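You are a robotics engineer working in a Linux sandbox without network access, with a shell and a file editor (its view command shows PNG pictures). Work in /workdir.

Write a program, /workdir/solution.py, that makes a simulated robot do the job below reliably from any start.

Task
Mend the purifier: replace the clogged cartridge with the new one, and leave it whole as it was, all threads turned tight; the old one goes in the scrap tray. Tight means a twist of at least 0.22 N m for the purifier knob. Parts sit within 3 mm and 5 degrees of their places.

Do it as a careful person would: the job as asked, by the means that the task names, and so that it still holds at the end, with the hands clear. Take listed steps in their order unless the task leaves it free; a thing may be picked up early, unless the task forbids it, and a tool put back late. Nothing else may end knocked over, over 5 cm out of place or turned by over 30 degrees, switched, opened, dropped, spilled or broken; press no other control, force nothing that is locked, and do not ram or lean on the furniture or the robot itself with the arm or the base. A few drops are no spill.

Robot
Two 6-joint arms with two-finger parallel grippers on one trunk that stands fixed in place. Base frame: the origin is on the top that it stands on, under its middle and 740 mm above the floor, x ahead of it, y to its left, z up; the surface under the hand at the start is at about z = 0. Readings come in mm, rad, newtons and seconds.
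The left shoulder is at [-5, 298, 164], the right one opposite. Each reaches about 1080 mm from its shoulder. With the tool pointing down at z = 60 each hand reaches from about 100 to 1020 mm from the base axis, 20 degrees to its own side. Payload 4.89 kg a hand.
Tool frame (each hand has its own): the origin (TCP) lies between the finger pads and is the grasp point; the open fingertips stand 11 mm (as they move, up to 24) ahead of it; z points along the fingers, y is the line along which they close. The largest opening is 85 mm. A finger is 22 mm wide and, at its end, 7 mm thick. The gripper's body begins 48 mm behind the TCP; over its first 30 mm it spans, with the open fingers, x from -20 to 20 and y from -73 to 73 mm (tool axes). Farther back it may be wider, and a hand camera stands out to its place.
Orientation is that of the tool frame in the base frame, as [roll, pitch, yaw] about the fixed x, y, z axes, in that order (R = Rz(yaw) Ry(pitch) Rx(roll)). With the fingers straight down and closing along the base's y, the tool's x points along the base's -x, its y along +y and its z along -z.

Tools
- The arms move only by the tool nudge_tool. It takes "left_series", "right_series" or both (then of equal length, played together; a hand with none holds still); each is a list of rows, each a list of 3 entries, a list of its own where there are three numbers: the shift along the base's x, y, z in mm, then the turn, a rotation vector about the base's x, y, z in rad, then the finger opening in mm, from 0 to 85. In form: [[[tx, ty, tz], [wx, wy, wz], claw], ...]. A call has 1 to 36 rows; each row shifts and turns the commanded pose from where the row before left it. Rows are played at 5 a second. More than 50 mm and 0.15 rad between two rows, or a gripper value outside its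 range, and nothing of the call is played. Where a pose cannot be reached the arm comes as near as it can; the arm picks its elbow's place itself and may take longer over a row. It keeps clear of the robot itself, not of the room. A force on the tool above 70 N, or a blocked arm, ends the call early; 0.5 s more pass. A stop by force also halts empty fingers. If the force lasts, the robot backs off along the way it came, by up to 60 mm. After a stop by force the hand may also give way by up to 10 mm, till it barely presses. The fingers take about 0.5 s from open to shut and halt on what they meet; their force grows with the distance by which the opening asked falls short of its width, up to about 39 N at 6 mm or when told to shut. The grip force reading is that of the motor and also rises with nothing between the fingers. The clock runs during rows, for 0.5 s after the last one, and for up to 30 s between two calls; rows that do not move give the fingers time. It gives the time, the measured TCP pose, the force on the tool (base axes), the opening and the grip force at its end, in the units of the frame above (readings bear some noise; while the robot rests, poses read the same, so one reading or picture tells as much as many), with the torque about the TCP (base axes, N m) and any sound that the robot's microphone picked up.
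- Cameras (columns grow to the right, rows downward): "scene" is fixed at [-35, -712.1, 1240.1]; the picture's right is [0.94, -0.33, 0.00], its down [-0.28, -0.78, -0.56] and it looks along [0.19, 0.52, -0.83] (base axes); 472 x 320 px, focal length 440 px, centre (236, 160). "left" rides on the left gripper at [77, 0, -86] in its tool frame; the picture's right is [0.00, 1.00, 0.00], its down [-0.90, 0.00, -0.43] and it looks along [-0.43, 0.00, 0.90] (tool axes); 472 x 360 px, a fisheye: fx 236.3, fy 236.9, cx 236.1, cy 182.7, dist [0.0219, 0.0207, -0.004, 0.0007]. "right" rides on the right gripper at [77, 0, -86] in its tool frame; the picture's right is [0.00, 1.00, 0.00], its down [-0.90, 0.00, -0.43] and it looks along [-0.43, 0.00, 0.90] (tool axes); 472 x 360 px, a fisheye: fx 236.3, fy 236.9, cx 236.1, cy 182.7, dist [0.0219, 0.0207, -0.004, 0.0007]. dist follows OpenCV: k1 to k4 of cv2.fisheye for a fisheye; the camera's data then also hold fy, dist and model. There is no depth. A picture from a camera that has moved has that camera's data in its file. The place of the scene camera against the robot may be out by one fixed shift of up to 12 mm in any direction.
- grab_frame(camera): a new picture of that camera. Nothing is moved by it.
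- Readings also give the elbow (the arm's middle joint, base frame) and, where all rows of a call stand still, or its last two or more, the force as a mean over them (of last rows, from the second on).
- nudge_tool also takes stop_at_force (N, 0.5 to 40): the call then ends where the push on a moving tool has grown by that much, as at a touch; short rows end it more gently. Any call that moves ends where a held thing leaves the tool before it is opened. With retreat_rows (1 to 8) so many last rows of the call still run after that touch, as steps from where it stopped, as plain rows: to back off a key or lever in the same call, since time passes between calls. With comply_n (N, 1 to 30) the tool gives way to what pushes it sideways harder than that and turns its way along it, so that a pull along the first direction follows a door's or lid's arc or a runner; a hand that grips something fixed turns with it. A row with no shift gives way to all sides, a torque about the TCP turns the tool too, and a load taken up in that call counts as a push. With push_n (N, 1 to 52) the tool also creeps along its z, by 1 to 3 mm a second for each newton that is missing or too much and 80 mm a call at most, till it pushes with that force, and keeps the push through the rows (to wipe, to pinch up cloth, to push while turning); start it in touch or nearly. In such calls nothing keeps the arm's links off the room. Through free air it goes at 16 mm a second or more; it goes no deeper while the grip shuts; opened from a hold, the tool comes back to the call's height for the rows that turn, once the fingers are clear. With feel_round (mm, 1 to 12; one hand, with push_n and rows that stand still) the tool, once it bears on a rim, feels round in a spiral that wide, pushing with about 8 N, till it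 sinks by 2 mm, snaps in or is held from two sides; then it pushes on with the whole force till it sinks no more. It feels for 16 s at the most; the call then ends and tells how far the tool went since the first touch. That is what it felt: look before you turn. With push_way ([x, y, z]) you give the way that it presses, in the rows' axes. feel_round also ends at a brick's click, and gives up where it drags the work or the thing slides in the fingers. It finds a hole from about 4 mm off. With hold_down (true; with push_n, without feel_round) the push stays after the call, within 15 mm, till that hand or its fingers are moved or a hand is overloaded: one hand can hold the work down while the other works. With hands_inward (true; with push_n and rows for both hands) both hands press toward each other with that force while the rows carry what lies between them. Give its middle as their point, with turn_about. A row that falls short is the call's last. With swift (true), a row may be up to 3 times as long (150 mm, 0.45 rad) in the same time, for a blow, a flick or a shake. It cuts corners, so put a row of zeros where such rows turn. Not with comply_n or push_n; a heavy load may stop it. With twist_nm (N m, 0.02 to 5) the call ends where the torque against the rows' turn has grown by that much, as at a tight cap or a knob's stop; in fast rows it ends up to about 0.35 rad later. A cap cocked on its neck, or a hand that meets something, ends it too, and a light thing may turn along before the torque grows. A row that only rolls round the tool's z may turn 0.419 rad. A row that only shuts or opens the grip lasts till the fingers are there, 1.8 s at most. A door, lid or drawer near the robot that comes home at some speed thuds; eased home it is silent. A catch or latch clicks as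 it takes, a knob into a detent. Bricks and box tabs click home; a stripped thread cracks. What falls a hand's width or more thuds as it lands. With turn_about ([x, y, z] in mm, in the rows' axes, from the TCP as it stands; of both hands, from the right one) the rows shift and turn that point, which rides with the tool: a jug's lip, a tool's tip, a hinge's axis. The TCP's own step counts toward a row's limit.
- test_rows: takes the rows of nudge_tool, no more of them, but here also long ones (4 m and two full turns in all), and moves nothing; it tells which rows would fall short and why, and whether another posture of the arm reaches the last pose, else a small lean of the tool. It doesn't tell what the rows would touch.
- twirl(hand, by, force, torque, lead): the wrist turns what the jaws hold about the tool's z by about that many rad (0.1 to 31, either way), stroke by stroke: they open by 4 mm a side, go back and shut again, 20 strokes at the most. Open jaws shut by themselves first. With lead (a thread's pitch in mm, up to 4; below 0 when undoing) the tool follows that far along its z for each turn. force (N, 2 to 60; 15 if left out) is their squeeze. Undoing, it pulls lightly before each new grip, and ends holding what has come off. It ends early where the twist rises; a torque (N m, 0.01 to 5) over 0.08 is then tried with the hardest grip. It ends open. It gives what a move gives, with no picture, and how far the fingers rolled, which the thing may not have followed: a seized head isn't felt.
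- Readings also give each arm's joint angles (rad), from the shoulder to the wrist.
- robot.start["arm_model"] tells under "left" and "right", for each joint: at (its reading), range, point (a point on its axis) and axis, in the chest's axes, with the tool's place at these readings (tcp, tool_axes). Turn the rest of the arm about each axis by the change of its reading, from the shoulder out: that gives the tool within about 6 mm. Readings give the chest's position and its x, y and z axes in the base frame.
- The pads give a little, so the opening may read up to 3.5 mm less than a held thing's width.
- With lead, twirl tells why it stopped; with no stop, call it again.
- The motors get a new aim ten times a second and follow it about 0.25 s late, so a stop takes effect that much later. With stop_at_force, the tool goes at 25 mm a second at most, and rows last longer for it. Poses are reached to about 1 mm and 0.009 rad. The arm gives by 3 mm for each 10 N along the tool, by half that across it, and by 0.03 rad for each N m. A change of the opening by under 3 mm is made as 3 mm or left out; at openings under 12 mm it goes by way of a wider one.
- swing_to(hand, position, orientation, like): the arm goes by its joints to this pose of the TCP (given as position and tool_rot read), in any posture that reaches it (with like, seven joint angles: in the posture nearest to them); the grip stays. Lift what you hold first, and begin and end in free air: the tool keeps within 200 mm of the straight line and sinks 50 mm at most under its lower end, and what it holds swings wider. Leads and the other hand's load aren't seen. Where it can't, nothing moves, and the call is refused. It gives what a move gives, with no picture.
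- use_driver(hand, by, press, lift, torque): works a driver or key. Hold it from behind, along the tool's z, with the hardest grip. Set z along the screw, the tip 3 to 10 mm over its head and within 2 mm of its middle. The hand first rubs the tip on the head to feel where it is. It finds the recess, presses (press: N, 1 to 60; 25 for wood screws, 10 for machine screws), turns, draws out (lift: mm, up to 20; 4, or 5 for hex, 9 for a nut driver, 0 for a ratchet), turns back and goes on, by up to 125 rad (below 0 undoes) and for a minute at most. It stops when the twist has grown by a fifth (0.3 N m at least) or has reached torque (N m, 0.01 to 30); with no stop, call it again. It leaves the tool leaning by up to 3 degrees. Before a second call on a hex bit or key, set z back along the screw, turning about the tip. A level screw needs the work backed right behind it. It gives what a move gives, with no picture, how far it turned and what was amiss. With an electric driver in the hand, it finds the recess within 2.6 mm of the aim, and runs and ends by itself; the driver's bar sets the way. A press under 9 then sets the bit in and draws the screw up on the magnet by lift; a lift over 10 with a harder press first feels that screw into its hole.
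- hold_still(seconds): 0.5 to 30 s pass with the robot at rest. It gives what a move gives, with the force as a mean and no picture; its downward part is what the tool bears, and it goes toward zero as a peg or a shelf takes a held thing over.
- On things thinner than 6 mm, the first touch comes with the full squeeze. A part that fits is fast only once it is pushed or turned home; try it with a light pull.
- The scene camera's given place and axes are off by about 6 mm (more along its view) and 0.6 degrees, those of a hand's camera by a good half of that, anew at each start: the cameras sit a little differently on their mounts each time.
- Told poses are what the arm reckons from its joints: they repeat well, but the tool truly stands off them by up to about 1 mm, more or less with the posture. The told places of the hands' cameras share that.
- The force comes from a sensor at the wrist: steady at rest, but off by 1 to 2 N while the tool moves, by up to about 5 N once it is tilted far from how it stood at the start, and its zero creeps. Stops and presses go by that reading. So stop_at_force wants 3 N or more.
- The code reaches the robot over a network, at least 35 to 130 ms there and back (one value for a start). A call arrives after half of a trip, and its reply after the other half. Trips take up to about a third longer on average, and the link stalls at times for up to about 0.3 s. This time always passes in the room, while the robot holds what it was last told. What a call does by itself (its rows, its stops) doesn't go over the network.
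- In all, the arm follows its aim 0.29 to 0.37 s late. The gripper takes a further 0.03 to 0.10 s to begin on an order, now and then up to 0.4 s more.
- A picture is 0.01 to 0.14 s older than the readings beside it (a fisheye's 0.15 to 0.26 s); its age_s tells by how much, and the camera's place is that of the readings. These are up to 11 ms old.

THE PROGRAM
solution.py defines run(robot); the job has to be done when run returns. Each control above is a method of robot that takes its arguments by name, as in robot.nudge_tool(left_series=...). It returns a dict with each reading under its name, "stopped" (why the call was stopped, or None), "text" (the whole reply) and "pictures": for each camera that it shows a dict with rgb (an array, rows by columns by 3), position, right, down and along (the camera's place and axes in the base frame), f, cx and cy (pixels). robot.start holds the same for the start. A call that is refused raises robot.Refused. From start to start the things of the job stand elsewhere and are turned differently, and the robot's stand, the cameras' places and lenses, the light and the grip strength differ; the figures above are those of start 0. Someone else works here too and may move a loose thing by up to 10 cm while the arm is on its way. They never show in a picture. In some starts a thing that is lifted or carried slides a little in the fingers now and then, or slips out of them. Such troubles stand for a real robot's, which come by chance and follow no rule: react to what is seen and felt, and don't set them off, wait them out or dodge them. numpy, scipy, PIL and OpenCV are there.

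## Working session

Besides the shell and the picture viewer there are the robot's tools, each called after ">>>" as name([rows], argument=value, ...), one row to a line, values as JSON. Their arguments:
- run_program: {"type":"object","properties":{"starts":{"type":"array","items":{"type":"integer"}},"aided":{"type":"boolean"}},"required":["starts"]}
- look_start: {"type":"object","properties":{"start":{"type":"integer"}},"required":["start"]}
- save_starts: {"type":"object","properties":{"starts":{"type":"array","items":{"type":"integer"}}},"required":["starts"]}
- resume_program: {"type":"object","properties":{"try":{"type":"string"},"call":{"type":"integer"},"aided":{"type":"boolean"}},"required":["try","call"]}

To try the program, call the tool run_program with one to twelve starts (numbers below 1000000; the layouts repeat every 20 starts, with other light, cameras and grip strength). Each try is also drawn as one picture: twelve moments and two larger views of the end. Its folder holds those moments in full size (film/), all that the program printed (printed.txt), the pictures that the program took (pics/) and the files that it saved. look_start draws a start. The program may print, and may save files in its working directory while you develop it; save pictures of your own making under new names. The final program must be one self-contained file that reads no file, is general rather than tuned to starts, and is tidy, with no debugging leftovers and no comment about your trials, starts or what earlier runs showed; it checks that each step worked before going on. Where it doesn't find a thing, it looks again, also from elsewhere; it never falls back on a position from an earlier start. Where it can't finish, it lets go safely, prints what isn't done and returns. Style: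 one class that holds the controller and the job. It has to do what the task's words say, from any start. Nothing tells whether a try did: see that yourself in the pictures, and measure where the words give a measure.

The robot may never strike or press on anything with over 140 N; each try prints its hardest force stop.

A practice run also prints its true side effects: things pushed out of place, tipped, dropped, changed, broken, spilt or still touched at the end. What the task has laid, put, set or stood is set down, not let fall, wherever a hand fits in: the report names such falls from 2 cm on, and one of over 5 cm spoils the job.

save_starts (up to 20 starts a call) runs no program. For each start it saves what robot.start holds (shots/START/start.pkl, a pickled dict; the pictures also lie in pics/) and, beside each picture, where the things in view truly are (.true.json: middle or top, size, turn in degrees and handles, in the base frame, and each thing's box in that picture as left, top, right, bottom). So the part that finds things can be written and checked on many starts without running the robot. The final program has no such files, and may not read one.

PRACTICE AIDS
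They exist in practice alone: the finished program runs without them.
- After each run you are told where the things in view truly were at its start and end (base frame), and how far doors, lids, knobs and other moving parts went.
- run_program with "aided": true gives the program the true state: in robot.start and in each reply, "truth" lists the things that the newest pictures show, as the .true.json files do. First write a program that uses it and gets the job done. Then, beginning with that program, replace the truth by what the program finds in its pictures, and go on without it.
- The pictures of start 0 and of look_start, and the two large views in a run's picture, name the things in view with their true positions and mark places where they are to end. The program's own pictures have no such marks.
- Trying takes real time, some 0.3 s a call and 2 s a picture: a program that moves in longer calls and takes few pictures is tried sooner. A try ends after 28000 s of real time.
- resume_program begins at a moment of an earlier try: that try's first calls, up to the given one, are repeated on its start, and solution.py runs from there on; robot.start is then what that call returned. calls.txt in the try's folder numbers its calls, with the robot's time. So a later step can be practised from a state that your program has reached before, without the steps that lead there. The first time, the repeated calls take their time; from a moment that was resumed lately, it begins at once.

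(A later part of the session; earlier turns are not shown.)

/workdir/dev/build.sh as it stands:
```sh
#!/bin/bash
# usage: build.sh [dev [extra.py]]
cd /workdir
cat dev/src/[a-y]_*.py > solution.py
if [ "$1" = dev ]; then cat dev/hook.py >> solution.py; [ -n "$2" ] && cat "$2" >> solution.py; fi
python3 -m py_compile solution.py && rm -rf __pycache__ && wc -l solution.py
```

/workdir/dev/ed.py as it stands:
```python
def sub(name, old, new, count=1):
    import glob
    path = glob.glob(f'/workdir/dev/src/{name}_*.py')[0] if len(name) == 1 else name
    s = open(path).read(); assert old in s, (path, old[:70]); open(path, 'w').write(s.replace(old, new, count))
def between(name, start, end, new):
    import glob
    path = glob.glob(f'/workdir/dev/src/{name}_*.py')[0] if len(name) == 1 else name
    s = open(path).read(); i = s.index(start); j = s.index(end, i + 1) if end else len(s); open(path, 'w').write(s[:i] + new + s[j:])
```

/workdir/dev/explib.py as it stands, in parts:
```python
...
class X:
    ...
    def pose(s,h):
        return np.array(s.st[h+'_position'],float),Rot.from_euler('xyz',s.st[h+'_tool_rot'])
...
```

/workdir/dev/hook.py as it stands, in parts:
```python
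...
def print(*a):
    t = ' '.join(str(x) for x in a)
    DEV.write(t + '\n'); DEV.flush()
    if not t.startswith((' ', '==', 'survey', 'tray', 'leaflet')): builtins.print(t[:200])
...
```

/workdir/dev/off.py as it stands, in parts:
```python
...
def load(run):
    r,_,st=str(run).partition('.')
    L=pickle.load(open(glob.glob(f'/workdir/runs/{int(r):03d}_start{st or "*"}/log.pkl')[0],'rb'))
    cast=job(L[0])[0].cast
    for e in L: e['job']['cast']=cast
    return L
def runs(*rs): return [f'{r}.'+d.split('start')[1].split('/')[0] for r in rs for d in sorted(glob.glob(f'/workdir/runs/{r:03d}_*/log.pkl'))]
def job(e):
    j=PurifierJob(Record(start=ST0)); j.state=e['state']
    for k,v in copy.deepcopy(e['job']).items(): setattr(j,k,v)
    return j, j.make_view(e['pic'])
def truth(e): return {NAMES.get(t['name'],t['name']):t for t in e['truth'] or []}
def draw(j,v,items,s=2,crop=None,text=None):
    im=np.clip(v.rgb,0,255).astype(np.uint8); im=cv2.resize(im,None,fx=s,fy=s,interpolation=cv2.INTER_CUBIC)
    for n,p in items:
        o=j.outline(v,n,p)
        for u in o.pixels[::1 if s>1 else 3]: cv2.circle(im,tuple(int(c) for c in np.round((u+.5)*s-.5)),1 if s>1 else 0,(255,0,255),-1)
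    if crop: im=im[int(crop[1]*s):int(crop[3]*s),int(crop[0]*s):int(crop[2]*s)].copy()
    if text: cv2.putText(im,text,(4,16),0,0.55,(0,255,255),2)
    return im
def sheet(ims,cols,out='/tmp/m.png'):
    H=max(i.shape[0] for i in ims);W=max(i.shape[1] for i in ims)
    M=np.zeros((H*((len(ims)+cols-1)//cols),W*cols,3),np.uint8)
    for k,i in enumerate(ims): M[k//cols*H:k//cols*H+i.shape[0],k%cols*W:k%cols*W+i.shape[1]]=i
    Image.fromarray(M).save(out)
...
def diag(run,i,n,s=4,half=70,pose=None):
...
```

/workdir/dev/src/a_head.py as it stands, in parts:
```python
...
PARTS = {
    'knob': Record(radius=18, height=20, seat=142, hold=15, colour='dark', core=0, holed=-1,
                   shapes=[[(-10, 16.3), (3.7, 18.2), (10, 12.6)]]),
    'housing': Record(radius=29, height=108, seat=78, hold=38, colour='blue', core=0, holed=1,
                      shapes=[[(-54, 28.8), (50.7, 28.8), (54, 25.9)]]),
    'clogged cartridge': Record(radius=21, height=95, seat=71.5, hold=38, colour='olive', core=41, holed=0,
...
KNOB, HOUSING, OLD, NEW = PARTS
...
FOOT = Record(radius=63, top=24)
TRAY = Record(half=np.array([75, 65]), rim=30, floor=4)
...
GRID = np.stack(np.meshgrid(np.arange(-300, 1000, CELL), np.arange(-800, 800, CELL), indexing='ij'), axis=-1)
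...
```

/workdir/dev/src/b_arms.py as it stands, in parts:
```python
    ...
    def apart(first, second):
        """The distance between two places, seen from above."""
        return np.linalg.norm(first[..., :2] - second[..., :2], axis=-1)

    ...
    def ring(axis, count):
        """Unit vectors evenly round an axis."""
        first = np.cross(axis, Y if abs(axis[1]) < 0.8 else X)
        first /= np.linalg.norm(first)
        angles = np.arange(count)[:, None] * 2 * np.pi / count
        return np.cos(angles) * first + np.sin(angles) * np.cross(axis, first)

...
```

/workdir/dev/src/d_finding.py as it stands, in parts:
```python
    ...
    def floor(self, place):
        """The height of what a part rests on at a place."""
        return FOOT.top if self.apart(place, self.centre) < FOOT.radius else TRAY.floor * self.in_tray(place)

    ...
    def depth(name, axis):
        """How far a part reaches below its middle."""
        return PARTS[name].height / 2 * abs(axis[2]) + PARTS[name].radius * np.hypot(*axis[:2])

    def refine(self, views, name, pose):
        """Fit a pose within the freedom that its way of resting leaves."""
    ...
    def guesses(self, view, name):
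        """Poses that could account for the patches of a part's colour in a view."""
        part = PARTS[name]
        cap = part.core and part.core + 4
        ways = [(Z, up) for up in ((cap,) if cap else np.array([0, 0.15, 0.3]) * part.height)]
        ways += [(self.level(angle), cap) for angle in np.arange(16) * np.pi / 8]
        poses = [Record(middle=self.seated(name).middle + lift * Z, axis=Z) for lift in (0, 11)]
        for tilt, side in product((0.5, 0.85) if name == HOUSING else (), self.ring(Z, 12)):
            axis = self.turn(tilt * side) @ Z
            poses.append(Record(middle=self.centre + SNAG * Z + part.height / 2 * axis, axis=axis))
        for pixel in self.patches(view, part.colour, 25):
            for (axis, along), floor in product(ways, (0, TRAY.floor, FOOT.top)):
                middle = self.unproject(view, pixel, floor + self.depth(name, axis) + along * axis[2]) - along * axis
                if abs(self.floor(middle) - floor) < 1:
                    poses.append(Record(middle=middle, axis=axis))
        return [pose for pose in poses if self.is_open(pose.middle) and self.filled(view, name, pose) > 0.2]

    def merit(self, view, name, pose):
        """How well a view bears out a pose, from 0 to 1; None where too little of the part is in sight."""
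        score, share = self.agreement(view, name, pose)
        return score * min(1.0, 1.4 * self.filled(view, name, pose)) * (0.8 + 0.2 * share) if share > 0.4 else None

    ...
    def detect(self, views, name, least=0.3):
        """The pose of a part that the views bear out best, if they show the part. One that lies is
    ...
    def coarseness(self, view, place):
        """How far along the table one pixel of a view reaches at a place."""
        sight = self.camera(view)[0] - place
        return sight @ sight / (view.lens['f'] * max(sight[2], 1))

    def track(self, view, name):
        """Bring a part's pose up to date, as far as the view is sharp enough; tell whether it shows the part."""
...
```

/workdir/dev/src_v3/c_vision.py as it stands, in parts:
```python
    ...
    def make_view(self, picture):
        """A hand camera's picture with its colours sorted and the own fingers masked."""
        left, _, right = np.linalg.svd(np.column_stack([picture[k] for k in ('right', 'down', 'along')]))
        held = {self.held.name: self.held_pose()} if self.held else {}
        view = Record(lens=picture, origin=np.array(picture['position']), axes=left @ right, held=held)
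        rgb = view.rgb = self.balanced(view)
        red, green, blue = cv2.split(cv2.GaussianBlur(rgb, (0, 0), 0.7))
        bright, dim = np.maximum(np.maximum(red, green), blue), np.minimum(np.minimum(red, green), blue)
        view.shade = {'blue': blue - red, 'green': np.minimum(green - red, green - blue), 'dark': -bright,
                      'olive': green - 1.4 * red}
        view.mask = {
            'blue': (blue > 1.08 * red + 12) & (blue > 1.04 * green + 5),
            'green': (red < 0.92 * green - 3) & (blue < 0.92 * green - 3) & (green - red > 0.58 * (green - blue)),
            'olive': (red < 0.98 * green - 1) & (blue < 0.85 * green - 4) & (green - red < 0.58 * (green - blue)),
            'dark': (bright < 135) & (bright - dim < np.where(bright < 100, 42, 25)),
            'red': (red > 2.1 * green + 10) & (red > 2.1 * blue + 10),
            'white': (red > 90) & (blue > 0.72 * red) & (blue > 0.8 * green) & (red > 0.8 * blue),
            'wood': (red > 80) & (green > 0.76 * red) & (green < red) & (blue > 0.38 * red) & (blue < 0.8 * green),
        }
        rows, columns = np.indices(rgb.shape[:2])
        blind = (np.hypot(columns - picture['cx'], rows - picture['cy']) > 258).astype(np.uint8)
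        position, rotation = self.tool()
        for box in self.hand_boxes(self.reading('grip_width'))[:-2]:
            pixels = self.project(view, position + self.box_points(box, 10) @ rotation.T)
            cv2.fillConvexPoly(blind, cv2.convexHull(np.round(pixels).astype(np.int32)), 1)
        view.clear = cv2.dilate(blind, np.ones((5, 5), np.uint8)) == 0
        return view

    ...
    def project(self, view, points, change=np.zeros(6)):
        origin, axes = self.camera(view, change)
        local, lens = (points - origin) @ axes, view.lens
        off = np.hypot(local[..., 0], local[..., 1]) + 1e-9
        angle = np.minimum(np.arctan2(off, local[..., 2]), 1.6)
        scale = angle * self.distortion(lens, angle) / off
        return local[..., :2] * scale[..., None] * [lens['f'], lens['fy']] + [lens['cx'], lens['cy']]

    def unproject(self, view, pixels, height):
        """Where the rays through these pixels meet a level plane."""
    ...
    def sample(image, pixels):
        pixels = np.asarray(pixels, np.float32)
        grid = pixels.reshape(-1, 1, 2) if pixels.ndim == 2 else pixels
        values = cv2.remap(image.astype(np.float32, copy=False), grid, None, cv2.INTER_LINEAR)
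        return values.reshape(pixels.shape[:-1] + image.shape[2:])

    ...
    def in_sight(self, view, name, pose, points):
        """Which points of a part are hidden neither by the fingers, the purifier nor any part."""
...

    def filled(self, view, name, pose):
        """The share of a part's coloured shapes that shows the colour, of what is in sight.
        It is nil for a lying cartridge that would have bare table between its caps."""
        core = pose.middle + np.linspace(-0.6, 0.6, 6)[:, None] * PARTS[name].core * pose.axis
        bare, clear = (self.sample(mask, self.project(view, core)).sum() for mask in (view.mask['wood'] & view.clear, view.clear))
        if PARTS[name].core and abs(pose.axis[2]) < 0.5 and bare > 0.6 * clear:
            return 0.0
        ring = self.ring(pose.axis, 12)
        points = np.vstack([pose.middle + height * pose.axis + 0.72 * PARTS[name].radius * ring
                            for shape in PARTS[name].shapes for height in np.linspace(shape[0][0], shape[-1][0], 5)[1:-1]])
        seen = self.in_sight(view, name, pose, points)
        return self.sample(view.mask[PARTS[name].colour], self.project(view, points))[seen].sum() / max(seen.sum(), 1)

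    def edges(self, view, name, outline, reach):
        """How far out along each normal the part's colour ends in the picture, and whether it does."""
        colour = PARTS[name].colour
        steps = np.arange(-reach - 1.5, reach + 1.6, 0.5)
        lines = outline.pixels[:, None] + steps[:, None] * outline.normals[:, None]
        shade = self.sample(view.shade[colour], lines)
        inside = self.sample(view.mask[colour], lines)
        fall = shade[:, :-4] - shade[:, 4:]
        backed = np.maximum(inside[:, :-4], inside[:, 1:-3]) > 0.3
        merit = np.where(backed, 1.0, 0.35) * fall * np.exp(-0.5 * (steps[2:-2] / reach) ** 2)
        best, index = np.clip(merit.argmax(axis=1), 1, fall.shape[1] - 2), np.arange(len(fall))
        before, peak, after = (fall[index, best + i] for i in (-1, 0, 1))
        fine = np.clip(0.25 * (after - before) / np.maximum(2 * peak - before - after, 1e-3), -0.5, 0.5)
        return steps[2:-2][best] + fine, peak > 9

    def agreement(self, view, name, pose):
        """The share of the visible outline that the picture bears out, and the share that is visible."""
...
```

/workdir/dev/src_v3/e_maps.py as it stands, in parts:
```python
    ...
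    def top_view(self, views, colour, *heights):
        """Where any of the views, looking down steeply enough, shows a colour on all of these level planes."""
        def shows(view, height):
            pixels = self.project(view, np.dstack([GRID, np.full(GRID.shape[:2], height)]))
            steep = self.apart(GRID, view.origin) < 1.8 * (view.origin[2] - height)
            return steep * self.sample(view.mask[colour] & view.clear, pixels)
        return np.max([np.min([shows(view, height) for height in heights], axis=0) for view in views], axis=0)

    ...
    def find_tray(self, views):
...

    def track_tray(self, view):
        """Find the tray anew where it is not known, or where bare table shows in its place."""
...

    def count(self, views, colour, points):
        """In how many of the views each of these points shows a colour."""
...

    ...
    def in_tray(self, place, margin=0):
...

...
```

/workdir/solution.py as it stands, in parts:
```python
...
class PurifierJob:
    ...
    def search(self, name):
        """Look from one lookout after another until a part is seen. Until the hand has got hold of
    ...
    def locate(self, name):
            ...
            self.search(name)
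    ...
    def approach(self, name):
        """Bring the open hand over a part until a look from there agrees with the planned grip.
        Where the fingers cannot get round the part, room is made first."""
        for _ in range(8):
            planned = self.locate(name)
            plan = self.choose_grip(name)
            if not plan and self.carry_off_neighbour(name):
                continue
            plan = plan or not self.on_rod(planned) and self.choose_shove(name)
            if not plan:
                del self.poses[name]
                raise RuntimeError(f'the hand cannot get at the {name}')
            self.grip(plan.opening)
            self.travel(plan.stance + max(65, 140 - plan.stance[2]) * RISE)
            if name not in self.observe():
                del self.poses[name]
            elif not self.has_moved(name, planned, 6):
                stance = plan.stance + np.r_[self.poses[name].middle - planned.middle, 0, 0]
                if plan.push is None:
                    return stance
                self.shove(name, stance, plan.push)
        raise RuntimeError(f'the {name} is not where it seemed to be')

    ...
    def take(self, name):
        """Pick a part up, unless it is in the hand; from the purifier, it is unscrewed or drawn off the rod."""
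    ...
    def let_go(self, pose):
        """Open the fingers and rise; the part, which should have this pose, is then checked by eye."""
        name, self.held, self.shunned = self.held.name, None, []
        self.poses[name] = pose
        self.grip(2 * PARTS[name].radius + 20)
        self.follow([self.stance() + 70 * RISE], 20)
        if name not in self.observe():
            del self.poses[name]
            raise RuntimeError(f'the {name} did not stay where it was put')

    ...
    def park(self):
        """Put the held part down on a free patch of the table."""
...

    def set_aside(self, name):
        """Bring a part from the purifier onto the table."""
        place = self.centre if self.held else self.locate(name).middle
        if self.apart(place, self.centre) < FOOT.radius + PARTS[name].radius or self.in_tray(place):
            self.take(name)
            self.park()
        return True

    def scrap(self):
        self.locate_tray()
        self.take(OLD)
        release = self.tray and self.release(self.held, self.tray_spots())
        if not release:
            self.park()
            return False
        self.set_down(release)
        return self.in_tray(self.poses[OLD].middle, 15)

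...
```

```bash
cd /workdir/dev && python3 - <<'E'
from ed import *
between('e','    def track_tray(self','    def count(self','''    def track_tray(self, view):
        """Find the tray anew where it is not known, or where bare table shows along the inside of its rim."""
        if self.tray:
            border = self.in_tray(GRID, 8) & ~self.in_tray(GRID, 20)
            if self.top_view([view], 'wood', TRAY.rim / 2)[border].mean() < 0.15:
                return
        self.find_tray([view])

''')
between('c','        core = pose.middle + np.linspace(-0.6','        points = np.vstack([pose.middle + height','''        ring = self.ring(pose.axis, 12)
        if PARTS[name].core and abs(pose.axis[2]) < 0.5:
            core = pose.middle + np.linspace(-0.6, 0.6, 6)[:, None, None] * PARTS[name].core * pose.axis + 16 * ring
            bare, clear = (self.sample(mask, self.project(view, core)).sum() for mask in (view.mask['wood'] & view.clear, view.clear))
            if bare > 0.7 * clear:
                return 0.0
''')
E
cat > t.py <<'E'
from off import *
from multiprocessing import Pool
def one(r):
    L=load(r); out={2.1:[0,0,0],1.7:[0,0,0],1.5:[0,0,0]}; ring=[]; last=None
    for i,e in enumerate(L):
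        t=[x for x in e['truth'] or [] if x['name']=='scrap tray']
        if t: last=np.array(t[0].get('top',t[0].get('centre')),float)
        if i<11 or i%2 or last is None: continue
        j,v=job(e)
        if j.tray and j.apart(j.tray.place,last)<8:
            b=j.in_tray(GRID,8)&~j.in_tray(GRID,20); ring.append(j.top_view([v],'wood',15)[b].mean())
        R,G,B=cv2.split(cv2.GaussianBlur(v.rgb,(0,0),.7))
        for k in out:
            v.mask['red']=(R>k*G+10)&(R>k*B+10); j.find_tray([v])
            if j.tray:
                d=j.apart(j.tray.place,last); out[k][0 if d<10 else 1 if d<60 else 2]+=1
    return r,out,round(max(ring),2)
with Pool(8) as p:
    for x in p.imap(one,runs(24,26)): print(*x)
E
nproc; time python3 t.py
```

```text
2
24.40 {2.1: [2, 0, 0], 1.7: [2, 0, 0], 1.5: [2, 0, 0]} 0.0
24.42 {2.1: [4, 0, 0], 1.7: [4, 1, 0], 1.5: [5, 0, 0]} 0.0
24.43 {2.1: [1, 0, 0], 1.7: [2, 1, 0], 1.5: [7, 2, 0]} 0.0
24.45 {2.1: [2, 0, 0], 1.7: [2, 0, 0], 1.5: [2, 0, 0]} 0.0
24.46 {2.1: [2, 0, 0], 1.7: [3, 0, 0], 1.5: [4, 0, 0]} 0.01
24.47 {2.1: [7, 0, 0], 1.7: [7, 0, 0], 1.5: [7, 0, 0]} 0.02
24.48 {2.1: [3, 0, 0], 1.7: [3, 0, 0], 1.5: [3, 0, 0]} 0.0
24.49 {2.1: [0, 0, 0], 1.7: [0, 0, 0], 1.5: [0, 0, 0]} 0.0
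24.51 {2.1: [8, 0, 0], 1.7: [8, 0, 0], 1.5: [8, 0, 0]} 0.0
24.53 {2.1: [2, 0, 0], 1.7: [2, 0, 0], 1.5: [2, 0, 0]} 0.0
24.57 {2.1: [1, 0, 0], 1.7: [1, 0, 0], 1.5: [1, 0, 0]} 0.0
24.59 {2.1: [10, 0, 0], 1.7: [10, 0, 0], 1.5: [10, 0, 0]} 0.0
26.43 {2.1: [5, 0, 0], 1.7: [7, 0, 0], 1.5: [7, 0, 0]} 0.0
26.47 {2.1: [3, 0, 0], 1.7: [3, 0, 0], 1.5: [2, 1, 0]} 0.0
26.49 {2.1: [1, 0, 0], 1.7: [1, 0, 0], 1.5: [1, 0, 0]} 0.0
26.53 {2.1: [1, 0, 0], 1.7: [1, 0, 0], 1.5: [1, 0, 0]} 0.01
26.60 {2.1: [1, 0, 0], 1.7: [1, 0, 0], 1.5: [1, 0, 0]} 0.0
26.61 {2.1: [15, 0, 0], 1.7: [27, 0, 0], 1.5: [29, 0, 0]} 0.06
26.62 {2.1: [1, 0, 0], 1.7: [1, 0, 0], 1.5: [1, 0, 0]} 0.0
26.64 {2.1: [5, 0, 0], 1.7: [5, 0, 0], 1.5: [6, 0, 0]} 0.0
26.65 {2.1: [2, 0, 0], 1.7: [2, 0, 0], 1.5: [2, 0, 0]} 0.0
26.66 {2.1: [4, 0, 0], 1.7: [4, 0, 0], 1.5: [5, 0, 1]} 0.01
26.68 {2.1: [1, 0, 0], 1.7: [1, 0, 0], 1.5: [1, 0, 0]} 0.0
26.70 {2.1: [6, 0, 0], 1.7: [7, 0, 0], 1.5: [7, 0, 0]} 0.0
real	3m38.653s
user	6m31.371s
sys	0m12.329s
```

```bash
cd /workdir/dev && python3 - <<'E'
from ed import *
sub('c',"(red > 2.1 * green + 10) & (red > 2.1 * blue + 10)","(red > 1.7 * green + 10) & (red > 1.7 * blue + 10)")
E
cat > t.py <<'E'
from off import *
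L=load('26.61'); tray=L[29]['job']['tray']
for i in (22,23,24,25,26,30,31,32,33,35,36,38,39,43,44,45):
    j,v=job(L[i]); j.tray=tray; j.track_tray(v); known=OLD in j.poses
    ok=j.track(v,OLD); p=j.poses.get(OLD); t=truth(L[i]).get(OLD)
    print(i,known,ok,j.tray is tray,p and (p.middle,p.axis,j.merit(v,OLD,p),j.filled(v,OLD,p)),t and t['centre'])
E
python3 t.py; cat falses.py
```

```text
22 False True True (array([219.91,  -4.67,  20.87]), array([-0.62, -0.79,  0.06]), np.float64(0.8299021994074186), np.float64(0.7808340567129629)) [224.0, -8.0, 21.0]
23 True True True (array([211.16,   0.94,  21.85]), array([ 0.61,  0.8 , -0.03]), np.float64(0.8234214549263319), np.float64(0.9797297297297297)) [217.0, -3.0, 21.0]
24 True False True (array([211.16,   0.94,  21.85]), array([ 0.61,  0.8 , -0.03]), np.float64(-0.007114019535012911), np.float64(0.4655448717948718)) [224.0, -9.0, 21.0]
25 False True True (array([223.87,  -7.56,  20.63]), array([ 0.61,  0.79, -0.04]), np.float64(0.8400406185951498), np.float64(0.9186006433823529)) [224.0, -9.0, 21.0]
26 True True True (array([223.94,  -9.19,  22.15]), array([ 0.6 ,  0.8 , -0.04]), np.float64(0.8305639913512601), np.float64(0.9484477796052632)) [224.0, -9.0, 21.0]
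30 True False True (array([160., 112.,  25.]), array([-0.89, -0.45,  0.  ]), np.float64(0.03806380640232452), np.float64(0.1579861111111111)) [161.0, 109.0, 25.0]
31 False False True None [161.0, 109.0, 25.0]
32 False False True None [161.0, 109.0, 25.0]
33 False False True None [161.0, 109.0, 25.0]
35 False False True None [161.0, 109.0, 25.0]
36 False True True (array([159.53, 108.99,  23.88]), array([-0.88, -0.47, -0.  ]), np.float64(0.541273330673096), np.float64(0.5720932904411765)) [161.0, 109.0, 25.0]
38 True True True (array([159.67, 107.42,  20.55]), array([ 0.89,  0.47, -0.  ]), np.float64(0.18144232961753406), np.float64(0.4144965277777778)) [161.0, 109.0, 25.0]
39 True True True (array([160.6 , 109.15,  25.56]), array([0.89, 0.46, 0.02]), np.float64(0.3787475027173321), np.float64(0.3932643581081081)) [161.0, 109.0, 25.0]
43 True False True (array([160., 112.,  25.]), array([ 0.89,  0.45, -0.  ]), np.float64(0.18584928922355176), np.float64(0.3611111111111111)) [162.0, 113.0, 25.0]
44 False False True None [162.0, 113.0, 25.0]
45 False False True None [162.0, 113.0, 25.0]
"""cache detections of one part over runs, and show the false ones"""
import sys; sys.path.insert(0,'/workdir/dev')
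from off import *
from multiprocessing import Pool
N=PARTS and list(PARTS)[int(sys.argv[2])]
def one(run):
    out=[]
    for i,e in enumerate(load(run)):
        j,v=job(e); T=truth(e)
        if j.centre is None or j.spout is None or (j.held and j.held.name==N) or not T: continue
        if j.held: continue
        j.poses.pop(N,None)
        p=j.detect([v],N); t=T.get(N)
        if p and j.coarseness(v,p.middle)>3.5: p=None
        ok=bool(p and t and np.linalg.norm(p.middle-t['centre'])<12)
        if p:
            c=j.project(v,p.middle); x0,y0=[int(np.clip(a-40,0,m-80)) for a,m in zip(c,(472,360))]
            out.append((run,i,ok,j.merit(v,N,p),p,draw(j,v,[(N,p)],3,(x0,y0,x0+80,y0+80),f'{run}:{i} {j.merit(v,N,p):.2f}')))
    return out
if __name__=='__main__':
    R=sum(Pool(2).map(one,runs(*eval(sys.argv[1]))),[])
    bad=[x for x in R if not x[2]]
    print('good',len(R)-len(bad),'false',len(bad))
    pickle.dump(R,open('/tmp/falses.pkl','wb'))
    if bad: sheet([x[5] for x in bad[:48]],8)
```

```bash
cd /workdir/dev && cat > t.py <<'E'
from off import *
L=load('26.61'); tray=L[29]['job']['tray']; ims=[]
for i in (30,43,39):
    j,v=job(L[i]); j.tray=tray
    p0=j.poses[OLD]; p=j.refine([v],OLD,p0); print(i,p.middle,p.axis,j.agreement(v,OLD,p),j.filled(v,OLD,p),j.merit(v,OLD,p))
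    ims.append(diag('26.61',i,OLD,3,75,p))
    for e in (-1,1):
        f=p.middle+e*47.5*p.axis+15*j.ring(p.axis,8); print('   face',e,j.sample(v.rgb,j.project(v,f)).round().astype(int).tolist())
sheet(ims,3)
E
python3 t.py
```

```text
30 [161.69 109.73  27.17] [-0.89 -0.45 -0.03] (np.float32(0.6872465), np.float64(0.7916666666666666)) 0.294921875 0.2719344026147155
   face -1 [[24, 7, 0], [39, 17, 0], [44, 29, 1], [48, 40, 2], [53, 50, 6], [55, 46, 5], [52, 33, 2], [42, 19, 2]]
   face 1 [[205, 160, 116], [176, 132, 85], [180, 124, 48], [152, 116, 48], [107, 106, 59], [117, 99, 61], [209, 164, 124], [180, 133, 88]]
43 [163.18 112.85  27.12] [0.89 0.45 0.03] (np.float32(0.6735412), np.float64(0.7847222222222222)) 0.3157280815972222 0.2848997910270249
   face -1 [[108, 108, 55], [169, 128, 54], [183, 125, 48], [184, 139, 94], [221, 173, 126], [182, 140, 100], [205, 167, 134], [157, 141, 112]]
   face 1 [[48, 44, 2], [45, 40, 3], [37, 26, 1], [33, 19, 0], [29, 13, 0], [34, 18, 0], [37, 24, 0], [47, 43, 3]]
39 [160.6  109.15  25.56] [0.89 0.46 0.02] (np.float32(0.7178283), np.float64(0.7916666666666666)) 0.3932643581081081 0.3787475027173321
   face -1 [[118, 129, 74], [115, 107, 45], [191, 131, 52], [170, 122, 70], [230, 176, 119], [170, 120, 69], [162, 117, 65], [86, 86, 34]]
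   face 1 [[59, 57, 8], [52, 44, 1], [46, 31, 1], [38, 19, 1], [29, 12, 0], [38, 18, 0], [53, 33, 1], [56, 45, 4]]
```

View /tmp/m.png

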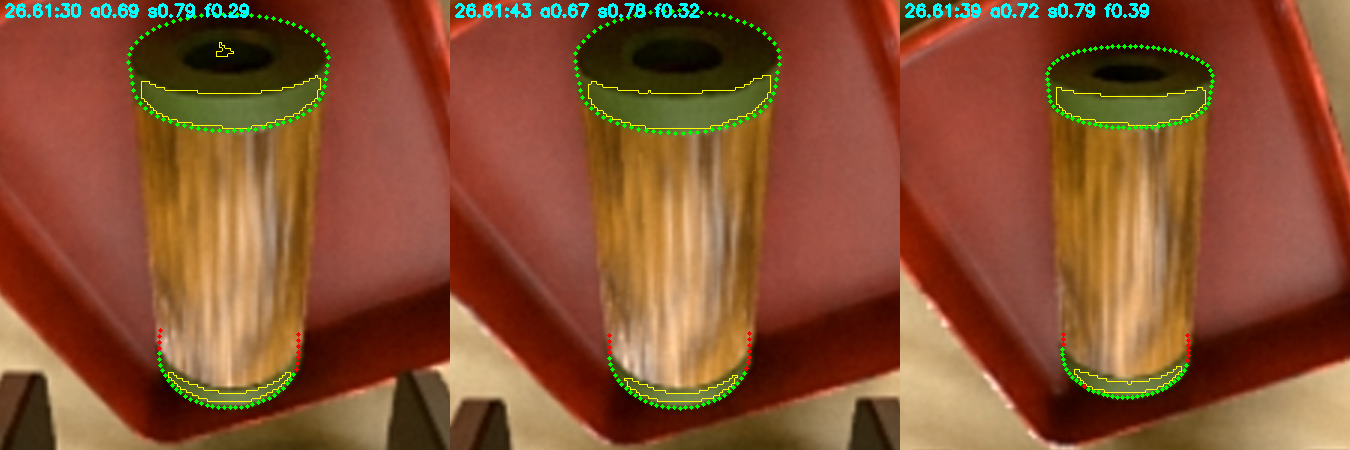

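```bash
cd /workdir/dev && cat > t.py <<'E'
from off import *
from multiprocessing import Pool
def one(r):
    L=load(r); out=[]
    for i,e in enumerate(L):
        T=truth(e)
        for n in (OLD,NEW):
            t=T.get(n)
            if t and t['tilt']>60 and not e['job']['held'] and e['job']['spout'] is not None:
                j,v=job(e)
                if j.coarseness(v,np.array(t['centre'],float))>3.5: continue
                j.poses.pop(n,None); j.tray=j.tray or L[12]['job']['tray']
                p=j.detect([v],n); out.append((r,i,n[:3],bool(p and np.linalg.norm(p.middle-t['centre'])<10),p is not None,p and round(float(j.merit(v,n,p)),2)))
                if len(out)>24: return out
    return out
R=sum(Pool(2).map(one,runs(21,24,26)),[])
print(len(R),'hit',sum(x[3] for x in R),'wrong',sum(x[4] and not x[3] for x in R), 'mean merit',np.mean([x[5] for x in R if x[3]]))
print([x[:3]+x[5:] for x in R if not x[3]])
E
python3 t.py; python3 - <<'E'
from ed import *
between('c','    def filled(self','    def edges(self','''    def filled(self, view, name, pose):
        """The share of a part's coloured shapes that shows the colour, of what is in sight. A lying cartridge
        is judged by the lit upper side of its caps, and counts nil where bare table shows between them."""
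        part, ring = PARTS[name], self.ring(pose.axis, 12)
        spokes = 0.72 * part.radius * ring
        if part.core and abs(pose.axis[2]) < 0.5:
            pixels = self.project(view, pose.middle + np.linspace(-0.6, 0.6, 6)[:, None, None] * part.core * pose.axis + spokes)
            if self.sample(view.mask['wood'] & view.clear, pixels).sum() > 0.7 * self.sample(view.clear, pixels).sum():
                return 0.0
            spokes = 0.95 * part.radius * ring[ring[:, 2] > 0.3]
        points = np.vstack([pose.middle + height * pose.axis + spokes
                            for shape in part.shapes for height in np.linspace(shape[0][0], shape[-1][0], 5)[1:-1]])
        seen = self.in_sight(view, name, pose, points)
        return self.sample(view.mask[part.colour], self.project(view, points))[seen].sum() / max(seen.sum(), 1)

''')
E
python3 t.py
```

```text
106 hit 48 wrong 4 mean merit 0.7352083333333334
[('21.28', 26, 'clo', None), ('21.28', 28, 'clo', None), ('21.28', 29, 'clo', None), ('21.28', 37, 'clo', None), ('21.28', 38, 'clo', None), ('21.28', 42, 'clo', None), ('21.28', 47, 'clo', None), ('21.28', 49, 'clo', None), ('21.28', 50, 'clo', None), ('21.28', 54, 'clo', None), ('21.30', 32, 'clo', None), ('21.30', 33, 'clo', None), ('21.30', 42, 'clo', None), ('21.30', 47, 'clo', None), ('21.30', 48, 'clo', None), ('21.30', 49, 'clo', None), ('21.30', 52, 'clo', None), ('21.30', 57, 'clo', None), ('21.30', 58, 'clo', None), ('21.30', 59, 'clo', None), ('21.30', 63, 'clo', None), ('21.35', 34, 'clo', None), ('21.35', 35, 'clo', None), ('21.35', 39, 'clo', None), ('21.35', 40, 'clo', None), ('21.35', 41, 'clo', None), ('21.35', 45, 'clo', None), ('21.35', 51, 'clo', None), ('21.35', 52, 'clo', None), ('21.38', 38, 'new', 0.82), ('24.40', 39, 'new', 0.85), ('24.40',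 48, 'new', 0.85), ('24.45', 36, 'new', 0.81), ('24.48', 25, 'clo', None), ('24.48', 26, 'clo', None), ('24.48', 34, 'clo', None), ('24.48', 36, 'clo', None), ('24.48', 39, 'clo', None), ('24.48', 43, 'clo', None), ('24.48', 44, 'clo', None), ('24.48', 48, 'clo', None), ('24.48', 49, 'clo', None), ('24.48', 53, 'clo', None), ('26.61', 30, 'clo', None), ('26.61', 31, 'clo', None), ('26.61', 32, 'clo', None), ('26.61', 33, 'clo', None), ('26.61', 35, 'clo', None), ('26.61', 37, 'clo', None), ('26.61', 39, 'clo', None), ('26.61', 40, 'clo', None), ('26.61', 43, 'clo', None), ('26.61', 44, 'clo', None), ('26.61', 45, 'clo', None), ('26.61', 46, 'clo', None), ('26.61', 48, 'clo', None), ('26.61', 50, 'clo', None), ('26.61', 52, 'clo', None)]
106 hit 43 wrong 4 mean merit 0.7195348837209302
[('21.28', 29, 'clo', None), ('21.28', 37, 'clo', None), ('21.28', 38, 'clo', None), ('21.28', 42, 'clo', None), ('21.28', 47, 'clo', None), ('21.28', 49, 'clo', None), ('21.28', 50, 'clo', None), ('21.28', 54, 'clo', None), ('21.28', 55, 'clo', None), ('21.30', 32, 'clo', None), ('21.30', 42, 'clo', None), ('21.30', 47, 'clo', None), ('21.30', 48, 'clo', None), ('21.30', 49, 'clo', None), ('21.30', 52, 'clo', None), ('21.30', 53, 'clo', None), ('21.30', 54, 'clo', None), ('21.30', 57, 'clo', None), ('21.30', 58, 'clo', None), ('21.30', 59, 'clo', None), ('21.30', 63, 'clo', None), ('21.30', 64, 'clo', None), ('21.35', 34, 'clo', None), ('21.35', 35, 'clo', None), ('21.35', 39, 'clo', None), ('21.35', 40, 'clo', None), ('21.35', 41, 'clo', None), ('21.35', 45, 'clo', None), ('21.35', 51, 'clo', None), ('21.35', 52, 'clo', None), ('21.38', 38, 'new', 0.82), ('24.40', 39, 'new', 0.85), ('24.40', 48, 'new', 0.85), ('24.45', 36, 'new', 0.81), ('24.48', 24, 'clo', None), ('24.48', 26, 'clo', None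), ('24.48', 34, 'clo', None), ('24.48', 36, 'clo', None), ('24.48', 39, 'clo', None), ('24.48', 43, 'clo', None), ('24.48', 44, 'clo', None), ('24.48', 48, 'clo', None), ('24.48', 49, 'clo', None), ('24.48', 53, 'clo', None), ('24.48', 54, 'clo', None), ('26.61', 27, 'clo', None), ('26.61', 30, 'clo', None), ('26.61', 31, 'clo', None), ('26.61', 32, 'clo', None), ('26.61', 33, 'clo', None), ('26.61', 35, 'clo', None), ('26.61', 36, 'clo', None), ('26.61', 37, 'clo', None), ('26.61', 38, 'clo', None), ('26.61', 39, 'clo', None), ('26.61', 40, 'clo', None), ('26.61', 43, 'clo', None), ('26.61', 44, 'clo', None), ('26.61', 45, 'clo', None), ('26.61', 46, 'clo', None), ('26.61', 48, 'clo', None), ('26.61', 50, 'clo', None), ('26.61', 52, 'clo', None)]
```

```bash
cd /workdir/dev && python3 - <<'E'
from ed import *
between('c','    def filled(self','    def edges(self','''    def filled(self, view, name, pose):
        """The share of a part's coloured shapes that shows the colour, of what is in sight. For a lying
        cartridge the lit upper side of its caps will do, but bare table must not show between them."""
        def share(spokes):
            points = np.vstack([pose.middle + height * pose.axis + part.radius * spokes
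                                for shape in part.shapes for height in np.linspace(shape[0][0], shape[-1][0], 5)[1:-1]])
            seen = self.in_sight(view, name, pose, points)
            return self.sample(view.mask[part.colour], self.project(view, points))[seen].sum() / max(seen.sum(), 1)

        part, ring = PARTS[name], self.ring(pose.axis, 12)
        if not part.core or abs(pose.axis[2]) > 0.5:
            return share(0.72 * ring)
        core = self.project(view, pose.middle + np.linspace(-25, 25, 6)[:, None, None] * pose.axis + 15 * ring)
        if self.sample(view.mask['wood'] & view.clear, core).sum() > 0.7 * self.sample(view.clear, core).sum():
            return 0.0
        return max(share(0.72 * ring), share(0.95 * ring[ring[:, 2] > 0.3]))

''')
between('d','        ways = [(Z, up) for up in','        poses = [Record(middle=self.seated','''        ways = [(Z, up * Z) for up in ((cap,) if cap else np.array([0, 0.15, 0.3]) * part.height)]
        ways += [(axis, cap * axis + up * Z) for axis in self.ring(Z, 16) for up in ((0, 17) if cap else (0,))]
''')
between('d','            for (axis, along), floor in product','                if abs(self.floor(middle)','''            for (axis, offset), floor in product(ways, (0, TRAY.floor, FOOT.top)):
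                middle = self.unproject(view, pixel, floor + self.depth(name, axis) + offset[2]) - offset
''')
E
sed -i 's/if len(out)>24: return out//' t.py; time python3 t.py
```

```text
181 hit 89 wrong 5 mean merit 0.6835955056179774
[('21.28', 29, 'clo', None), ('21.28', 37, 'clo', None), ('21.28', 38, 'clo', None), ('21.28', 42, 'clo', None), ('21.28', 47, 'clo', None), ('21.28', 49, 'clo', None), ('21.28', 50, 'clo', None), ('21.28', 54, 'clo', None), ('21.30', 32, 'clo', None), ('21.30', 42, 'clo', None), ('21.30', 47, 'clo', None), ('21.30', 48, 'clo', None), ('21.30', 49, 'clo', None), ('21.30', 52, 'clo', None), ('21.30', 57, 'clo', None), ('21.30', 58, 'clo', None), ('21.30', 59, 'clo', None), ('21.30', 63, 'clo', None), ('21.35', 34, 'clo', None), ('21.35', 35, 'clo', None), ('21.35', 39, 'clo', None), ('21.35', 40, 'clo', None), ('21.35', 41, 'clo', None), ('21.35', 45, 'clo', None), ('21.35', 51, 'clo', None), ('21.35', 52, 'clo', None), ('21.38', 38, 'new', 0.82), ('24.40', 39, 'new', 0.85), ('24.40', 48, 'new', 0.85), ('24.45', 36, 'new', 0.81), ('24.48', 26, 'clo', None), ('24.48', 34, 'clo', None), ('24.48', 36, 'clo', None), ('24.48', 39, 'clo', None), ('24.48', 43, 'clo', None), ('24.48', 44, 'clo', None), ('24.48', 48, 'clo', None), ('24.48', 49, 'clo', None), ('24.48', 53, 'clo', None), ('26.61', 31, 'clo', None), ('26.61', 32, 'clo', None), ('26.61', 33, 'clo', None), ('26.61', 35, 'clo', None), ('26.61', 37, 'clo', None), ('26.61', 40, 'clo', None), ('26.61', 44, 'clo', None), ('26.61', 45, 'clo', None), ('26.61', 46, 'clo', None), ('26.61', 48, 'clo', None), ('26.61', 53, 'clo', None), ('26.61', 57, 'clo', None), ('26.61', 59, 'clo', None), ('26.61', 61, 'clo', None), ('26.61', 64, 'clo', None), ('26.61', 70, 'clo', None), ('26.61', 76, 'clo',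 None), ('26.61', 77, 'clo', None), ('26.61', 78, 'clo', None), ('26.61', 79, 'clo', None), ('26.61', 80, 'clo', None), ('26.61', 84, 'clo', None), ('26.61', 88, 'clo', None), ('26.61', 89, 'clo', None), ('26.61', 90, 'clo', None), ('26.61', 92, 'clo', None), ('26.61', 94, 'clo', None), ('26.61', 97, 'clo', None), ('26.61', 100, 'clo', 0.54), ('26.61', 102, 'clo', None), ('26.61', 103, 'clo', None), ('26.61', 104, 'clo', None), ('26.61', 105, 'clo', None), ('26.61', 106, 'clo', None), ('26.61', 109, 'clo', None), ('26.61', 110, 'clo', None), ('26.61', 111, 'clo', None), ('26.61', 112, 'clo', None), ('26.61', 115, 'clo', None), ('26.61', 118, 'clo', None), ('26.61', 122, 'clo', None), ('26.61', 123, 'clo', None), ('26.61', 124, 'clo', None), ('26.61', 126, 'clo', None), ('26.61', 128, 'clo', None), ('26.61', 131, 'clo', None), ('26.61', 135, 'clo', None), ('26.61', 137, 'clo', None), ('26.61', 139, 'clo', None), ('26.61', 150, 'clo', None), ('26.61', 151, 'clo', None), ('26.61', 156, 'clo', None), ('26.61', 158, 'clo', None)]
real	0m32.602s
user	0m41.279s
sys	0m0.514s
```

```bash
cd /workdir/dev && cat > t2.py <<'E'
from off import *
ims=[]
for r,idx in (('21.28',(29,37,42,49)),('21.30',(32,47,52,58)),('21.35',(34,39,45,51)),('24.48',(26,34,44,53)),('26.61',(35,37,40,48,53,57,59,61))):
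    L=load(r)
    for i in idx:
        j,v=job(L[i]); t=truth(L[i])[OLD]; c=j.project(v,np.array(t['centre'],float))
        x0,y0=[int(np.clip(a-55,0,m-110)) for a,m in zip(c,(472,360))]
        im=draw(j,v,[],2,None); m=cv2.resize(v.mask['olive'].astype(np.uint8),None,fx=2,fy=2,interpolation=cv2.INTER_NEAREST); im[m>0]=(0,255,255)
        im=im[2*y0:2*y0+220,2*x0:2*x0+220].copy(); cv2.putText(im,f'{r}:{i} {j.coarseness(v,np.array(t["centre"],float)):.1f}',(4,16),0,0.5,(255,255,255),2); ims.append(im)
sheet(ims,6)
E
python3 t2.py
```

```text
(no output)
```

View /tmp/m.png

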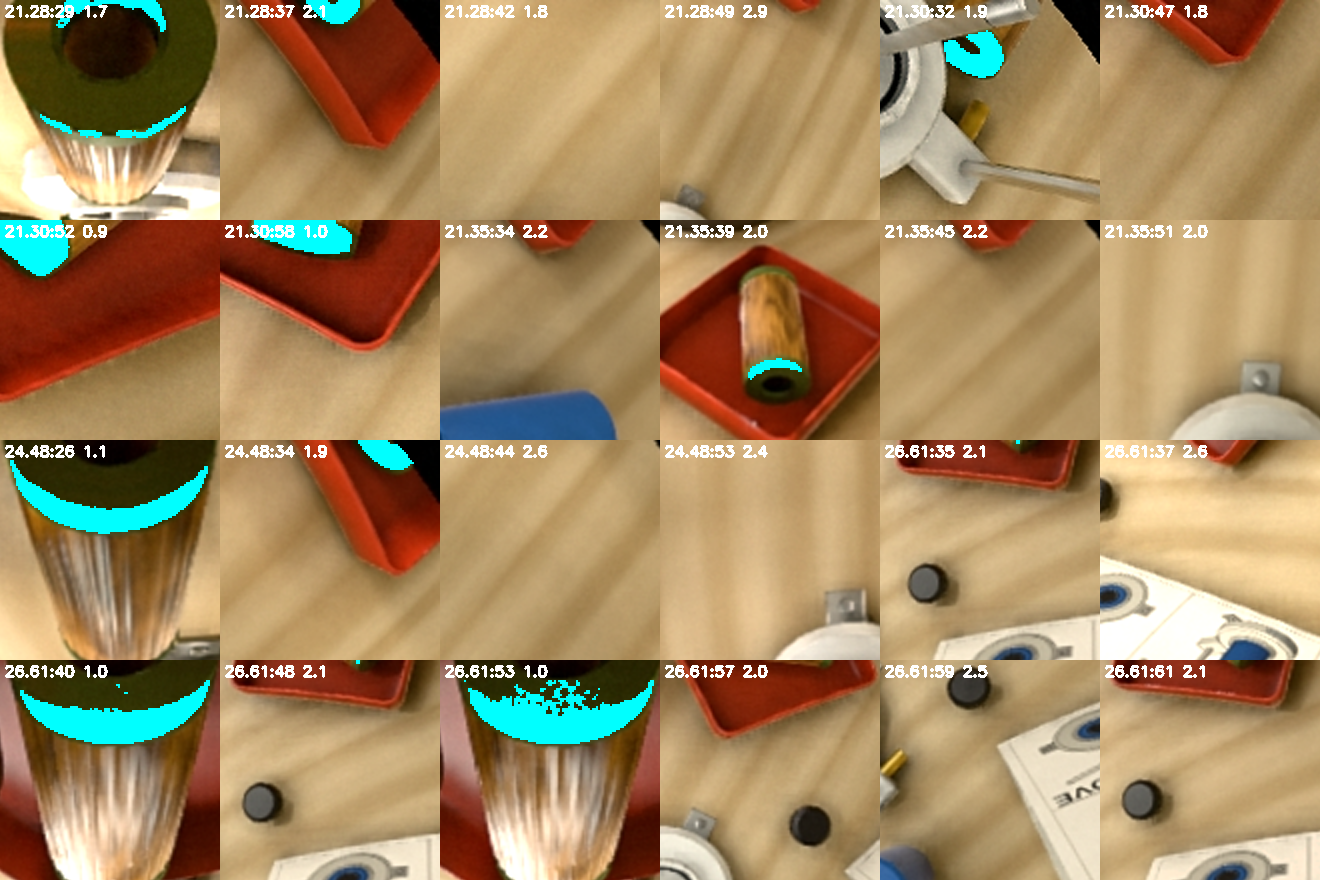

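```bash
cd /workdir/dev && python3 - <<'E'
from ed import *
sub('f','''            del self.poses[name]
            raise RuntimeError(f'the {name} did not stay where it was put')
''','''            del self.poses[name]
            self.search(name)
''')
sub('f','''the part, which should have this pose, is then checked by eye."""''','''the part should have this pose, and is searched for if it has not."""''')
between('g','    def set_aside(self','    def scrap(self','''    def set_aside(self, name):
        """Tell whether a part rests on the table, clear of purifier and tray; if not, bring it there."""
        place = self.centre if self.held else self.locate(name).middle
        if self.apart(place, self.centre) > FOOT.radius + PARTS[name].radius and not self.in_tray(place):
            return True
        self.take(name)
        self.park()
        return False

''')
E
rm -f t.py t2.py; cd ..; dev/build.sh; awk 'length>120' solution.py | wc -l; awk 'length>130' solution.py | wc -l; python3 -m pyflakes solution.py 2>&1 | head; python3 -m pycodestyle --max-line-length=120 solution.py 2>&1 | head -3
```

```text
1290 solution.py
26
9
python3.13: No module named pyflakes
python3.13: No module named pycodestyle
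```

```bash
cd /workdir && for f in dev/src/*.py; do awk -v f=$(basename $f) 'length>120{print f":"NR": "$0}' $f; done
```

```text
a_head.py:62: BOWL = np.array([(x, y, -np.sqrt(55 ** 2 - x ** 2 - y ** 2)) for x, y in product(range(-48, 49, 12), repeat=2) if np.hypot(x, y) < 55])
b_arms.py:48:         arm = np.vstack([wrist, np.linspace(bend, bend + 127 * across, 3)[:2], np.linspace(bend + 127 * across, elbow, 9)])
b_arms.py:101:         return {f'{self.hand}_series': [[list(map(float, shift)), list(map(float, turn)), float(self.claw)] for shift, turn in moves]}
b_arms.py:164:         self.follow([np.r_[self.bases[hand] + (out * self.level(angle) + 134 * self.level(angle - side * np.pi / 2))[:2],
c_vision.py:117:         return Record(points=points[seen], pixels=self.project(view, points[seen]), normals=normals[seen], share=seen.mean())
c_vision.py:176:         inside, outside = (self.sample(view.mask[PARTS[name].colour], outline.pixels + step * outline.normals) for step in (-1.5, 3))
c_vision.py:195:                     slopes.append(1e3 * np.sum((self.project(view, moved, way[6:]) - outline.pixels) * outline.normals, axis=1))
d_finding.py:82:         inner = np.vstack([pose.middle + (part.radius - 6) * self.ring(pose.axis, 8) + end * (part.height / 2 - 5) * pose.axis
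d_finding.py:96:         light, spots = cv2.GaussianBlur(view.rgb.max(axis=2), (0, 0), 1.2), face + np.vstack([STILL, 2 * ring, 4 * ring])
d_finding.py:119:         if best and best.axis[2] < 0.5 and (best.middle - self.last_places.get(name, best.middle))[:2] @ best.axis[:2] < 0:
d_finding.py:185:             stances = (np.r_[place, height, self.heading(place) + swing, 0] for height in (340, 280, 220)[:3 if self.leaflet else 1])
e_maps.py:18:             areas = [(np.all((offsets @ axes > low) & (offsets @ axes < high), axis=-1), weight) for low, high, weight in boxes]
e_maps.py:46:         leaflet = self.match(paper, [((0, -half), (30, half), 1), ((-30, -half), (0, half), -1)], np.radians(np.arange(-36, 37, 2)))
e_maps.py:49:             face = np.dstack([leaflet.place + np.dstack([height * LEAFLET.depth / LEAFLET.height, along]) @ leaflet.axes.T, height])
e_maps.py:57:             return self.count(views, 'white', self.centre + 22 * Z + np.arange(72, 96, 4)[:, None] * self.level(angle)).sum()
e_maps.py:59:                          key=lambda angle: white(angle - 0.06) + white(angle + 0.06) - white(angle - 0.4) - white(angle + 0.4))
e_maps.py:62:         return bool(self.tray) and np.all(np.abs((place[..., :2] - self.tray.place) @ self.tray.axes) < TRAY.half - margin, axis=-1)
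e_maps.py:85:             columns += [(*(self.centre[:2] + axes @ (x, y)), radius, top) for x, y, radius, top in PURIFIER if x or y or not bare]
e_maps.py:103:             cv2.circle(heights, (int(column), int(row)), int(16 * (radius + margin) / CELL), float(top + margin), -1, shift=4)
e_maps.py:125:         merit = np.minimum(margin, 55) + 0.6 * np.minimum(self.room(terrain < 60), 115) - 0.15 * self.apart(GRID, self.centre)
f_handling.py:14:         points = np.vstack([stance[:3] + points @ self.orientation(stance).T, *(self.posture(stance)[0][:, None] + BOWL)])
f_handling.py:106:             next_grips = (grip for grip in self.grips(name, pose) if self.changes(self.grasp(name, pose, grip)) <= abs(lean) + slack)
f_handling.py:107:             if (self.in_tray(spot) or any(self.has_room(wider, grip, empty) for grip in next_grips)) and self.can_reach(stance):
f_handling.py:121:             options += [(cost + 6 * self.failures(stance) + risk, margin, stance) for margin, risk in ((14, 0), (8, 4), (3, 15), (0, 25))]
f_handling.py:123:         checks = {margin: (self.terrain(margin, without=name), self.hand_points(opening)) for margin, opening in openings.items()}
g_job.py:30:             self.follow([home + 22 * RISE, home - 8 * RISE] if self.stance()[2] > home[2] + 25 else [home - 8 * RISE], 5, touch=5)
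```

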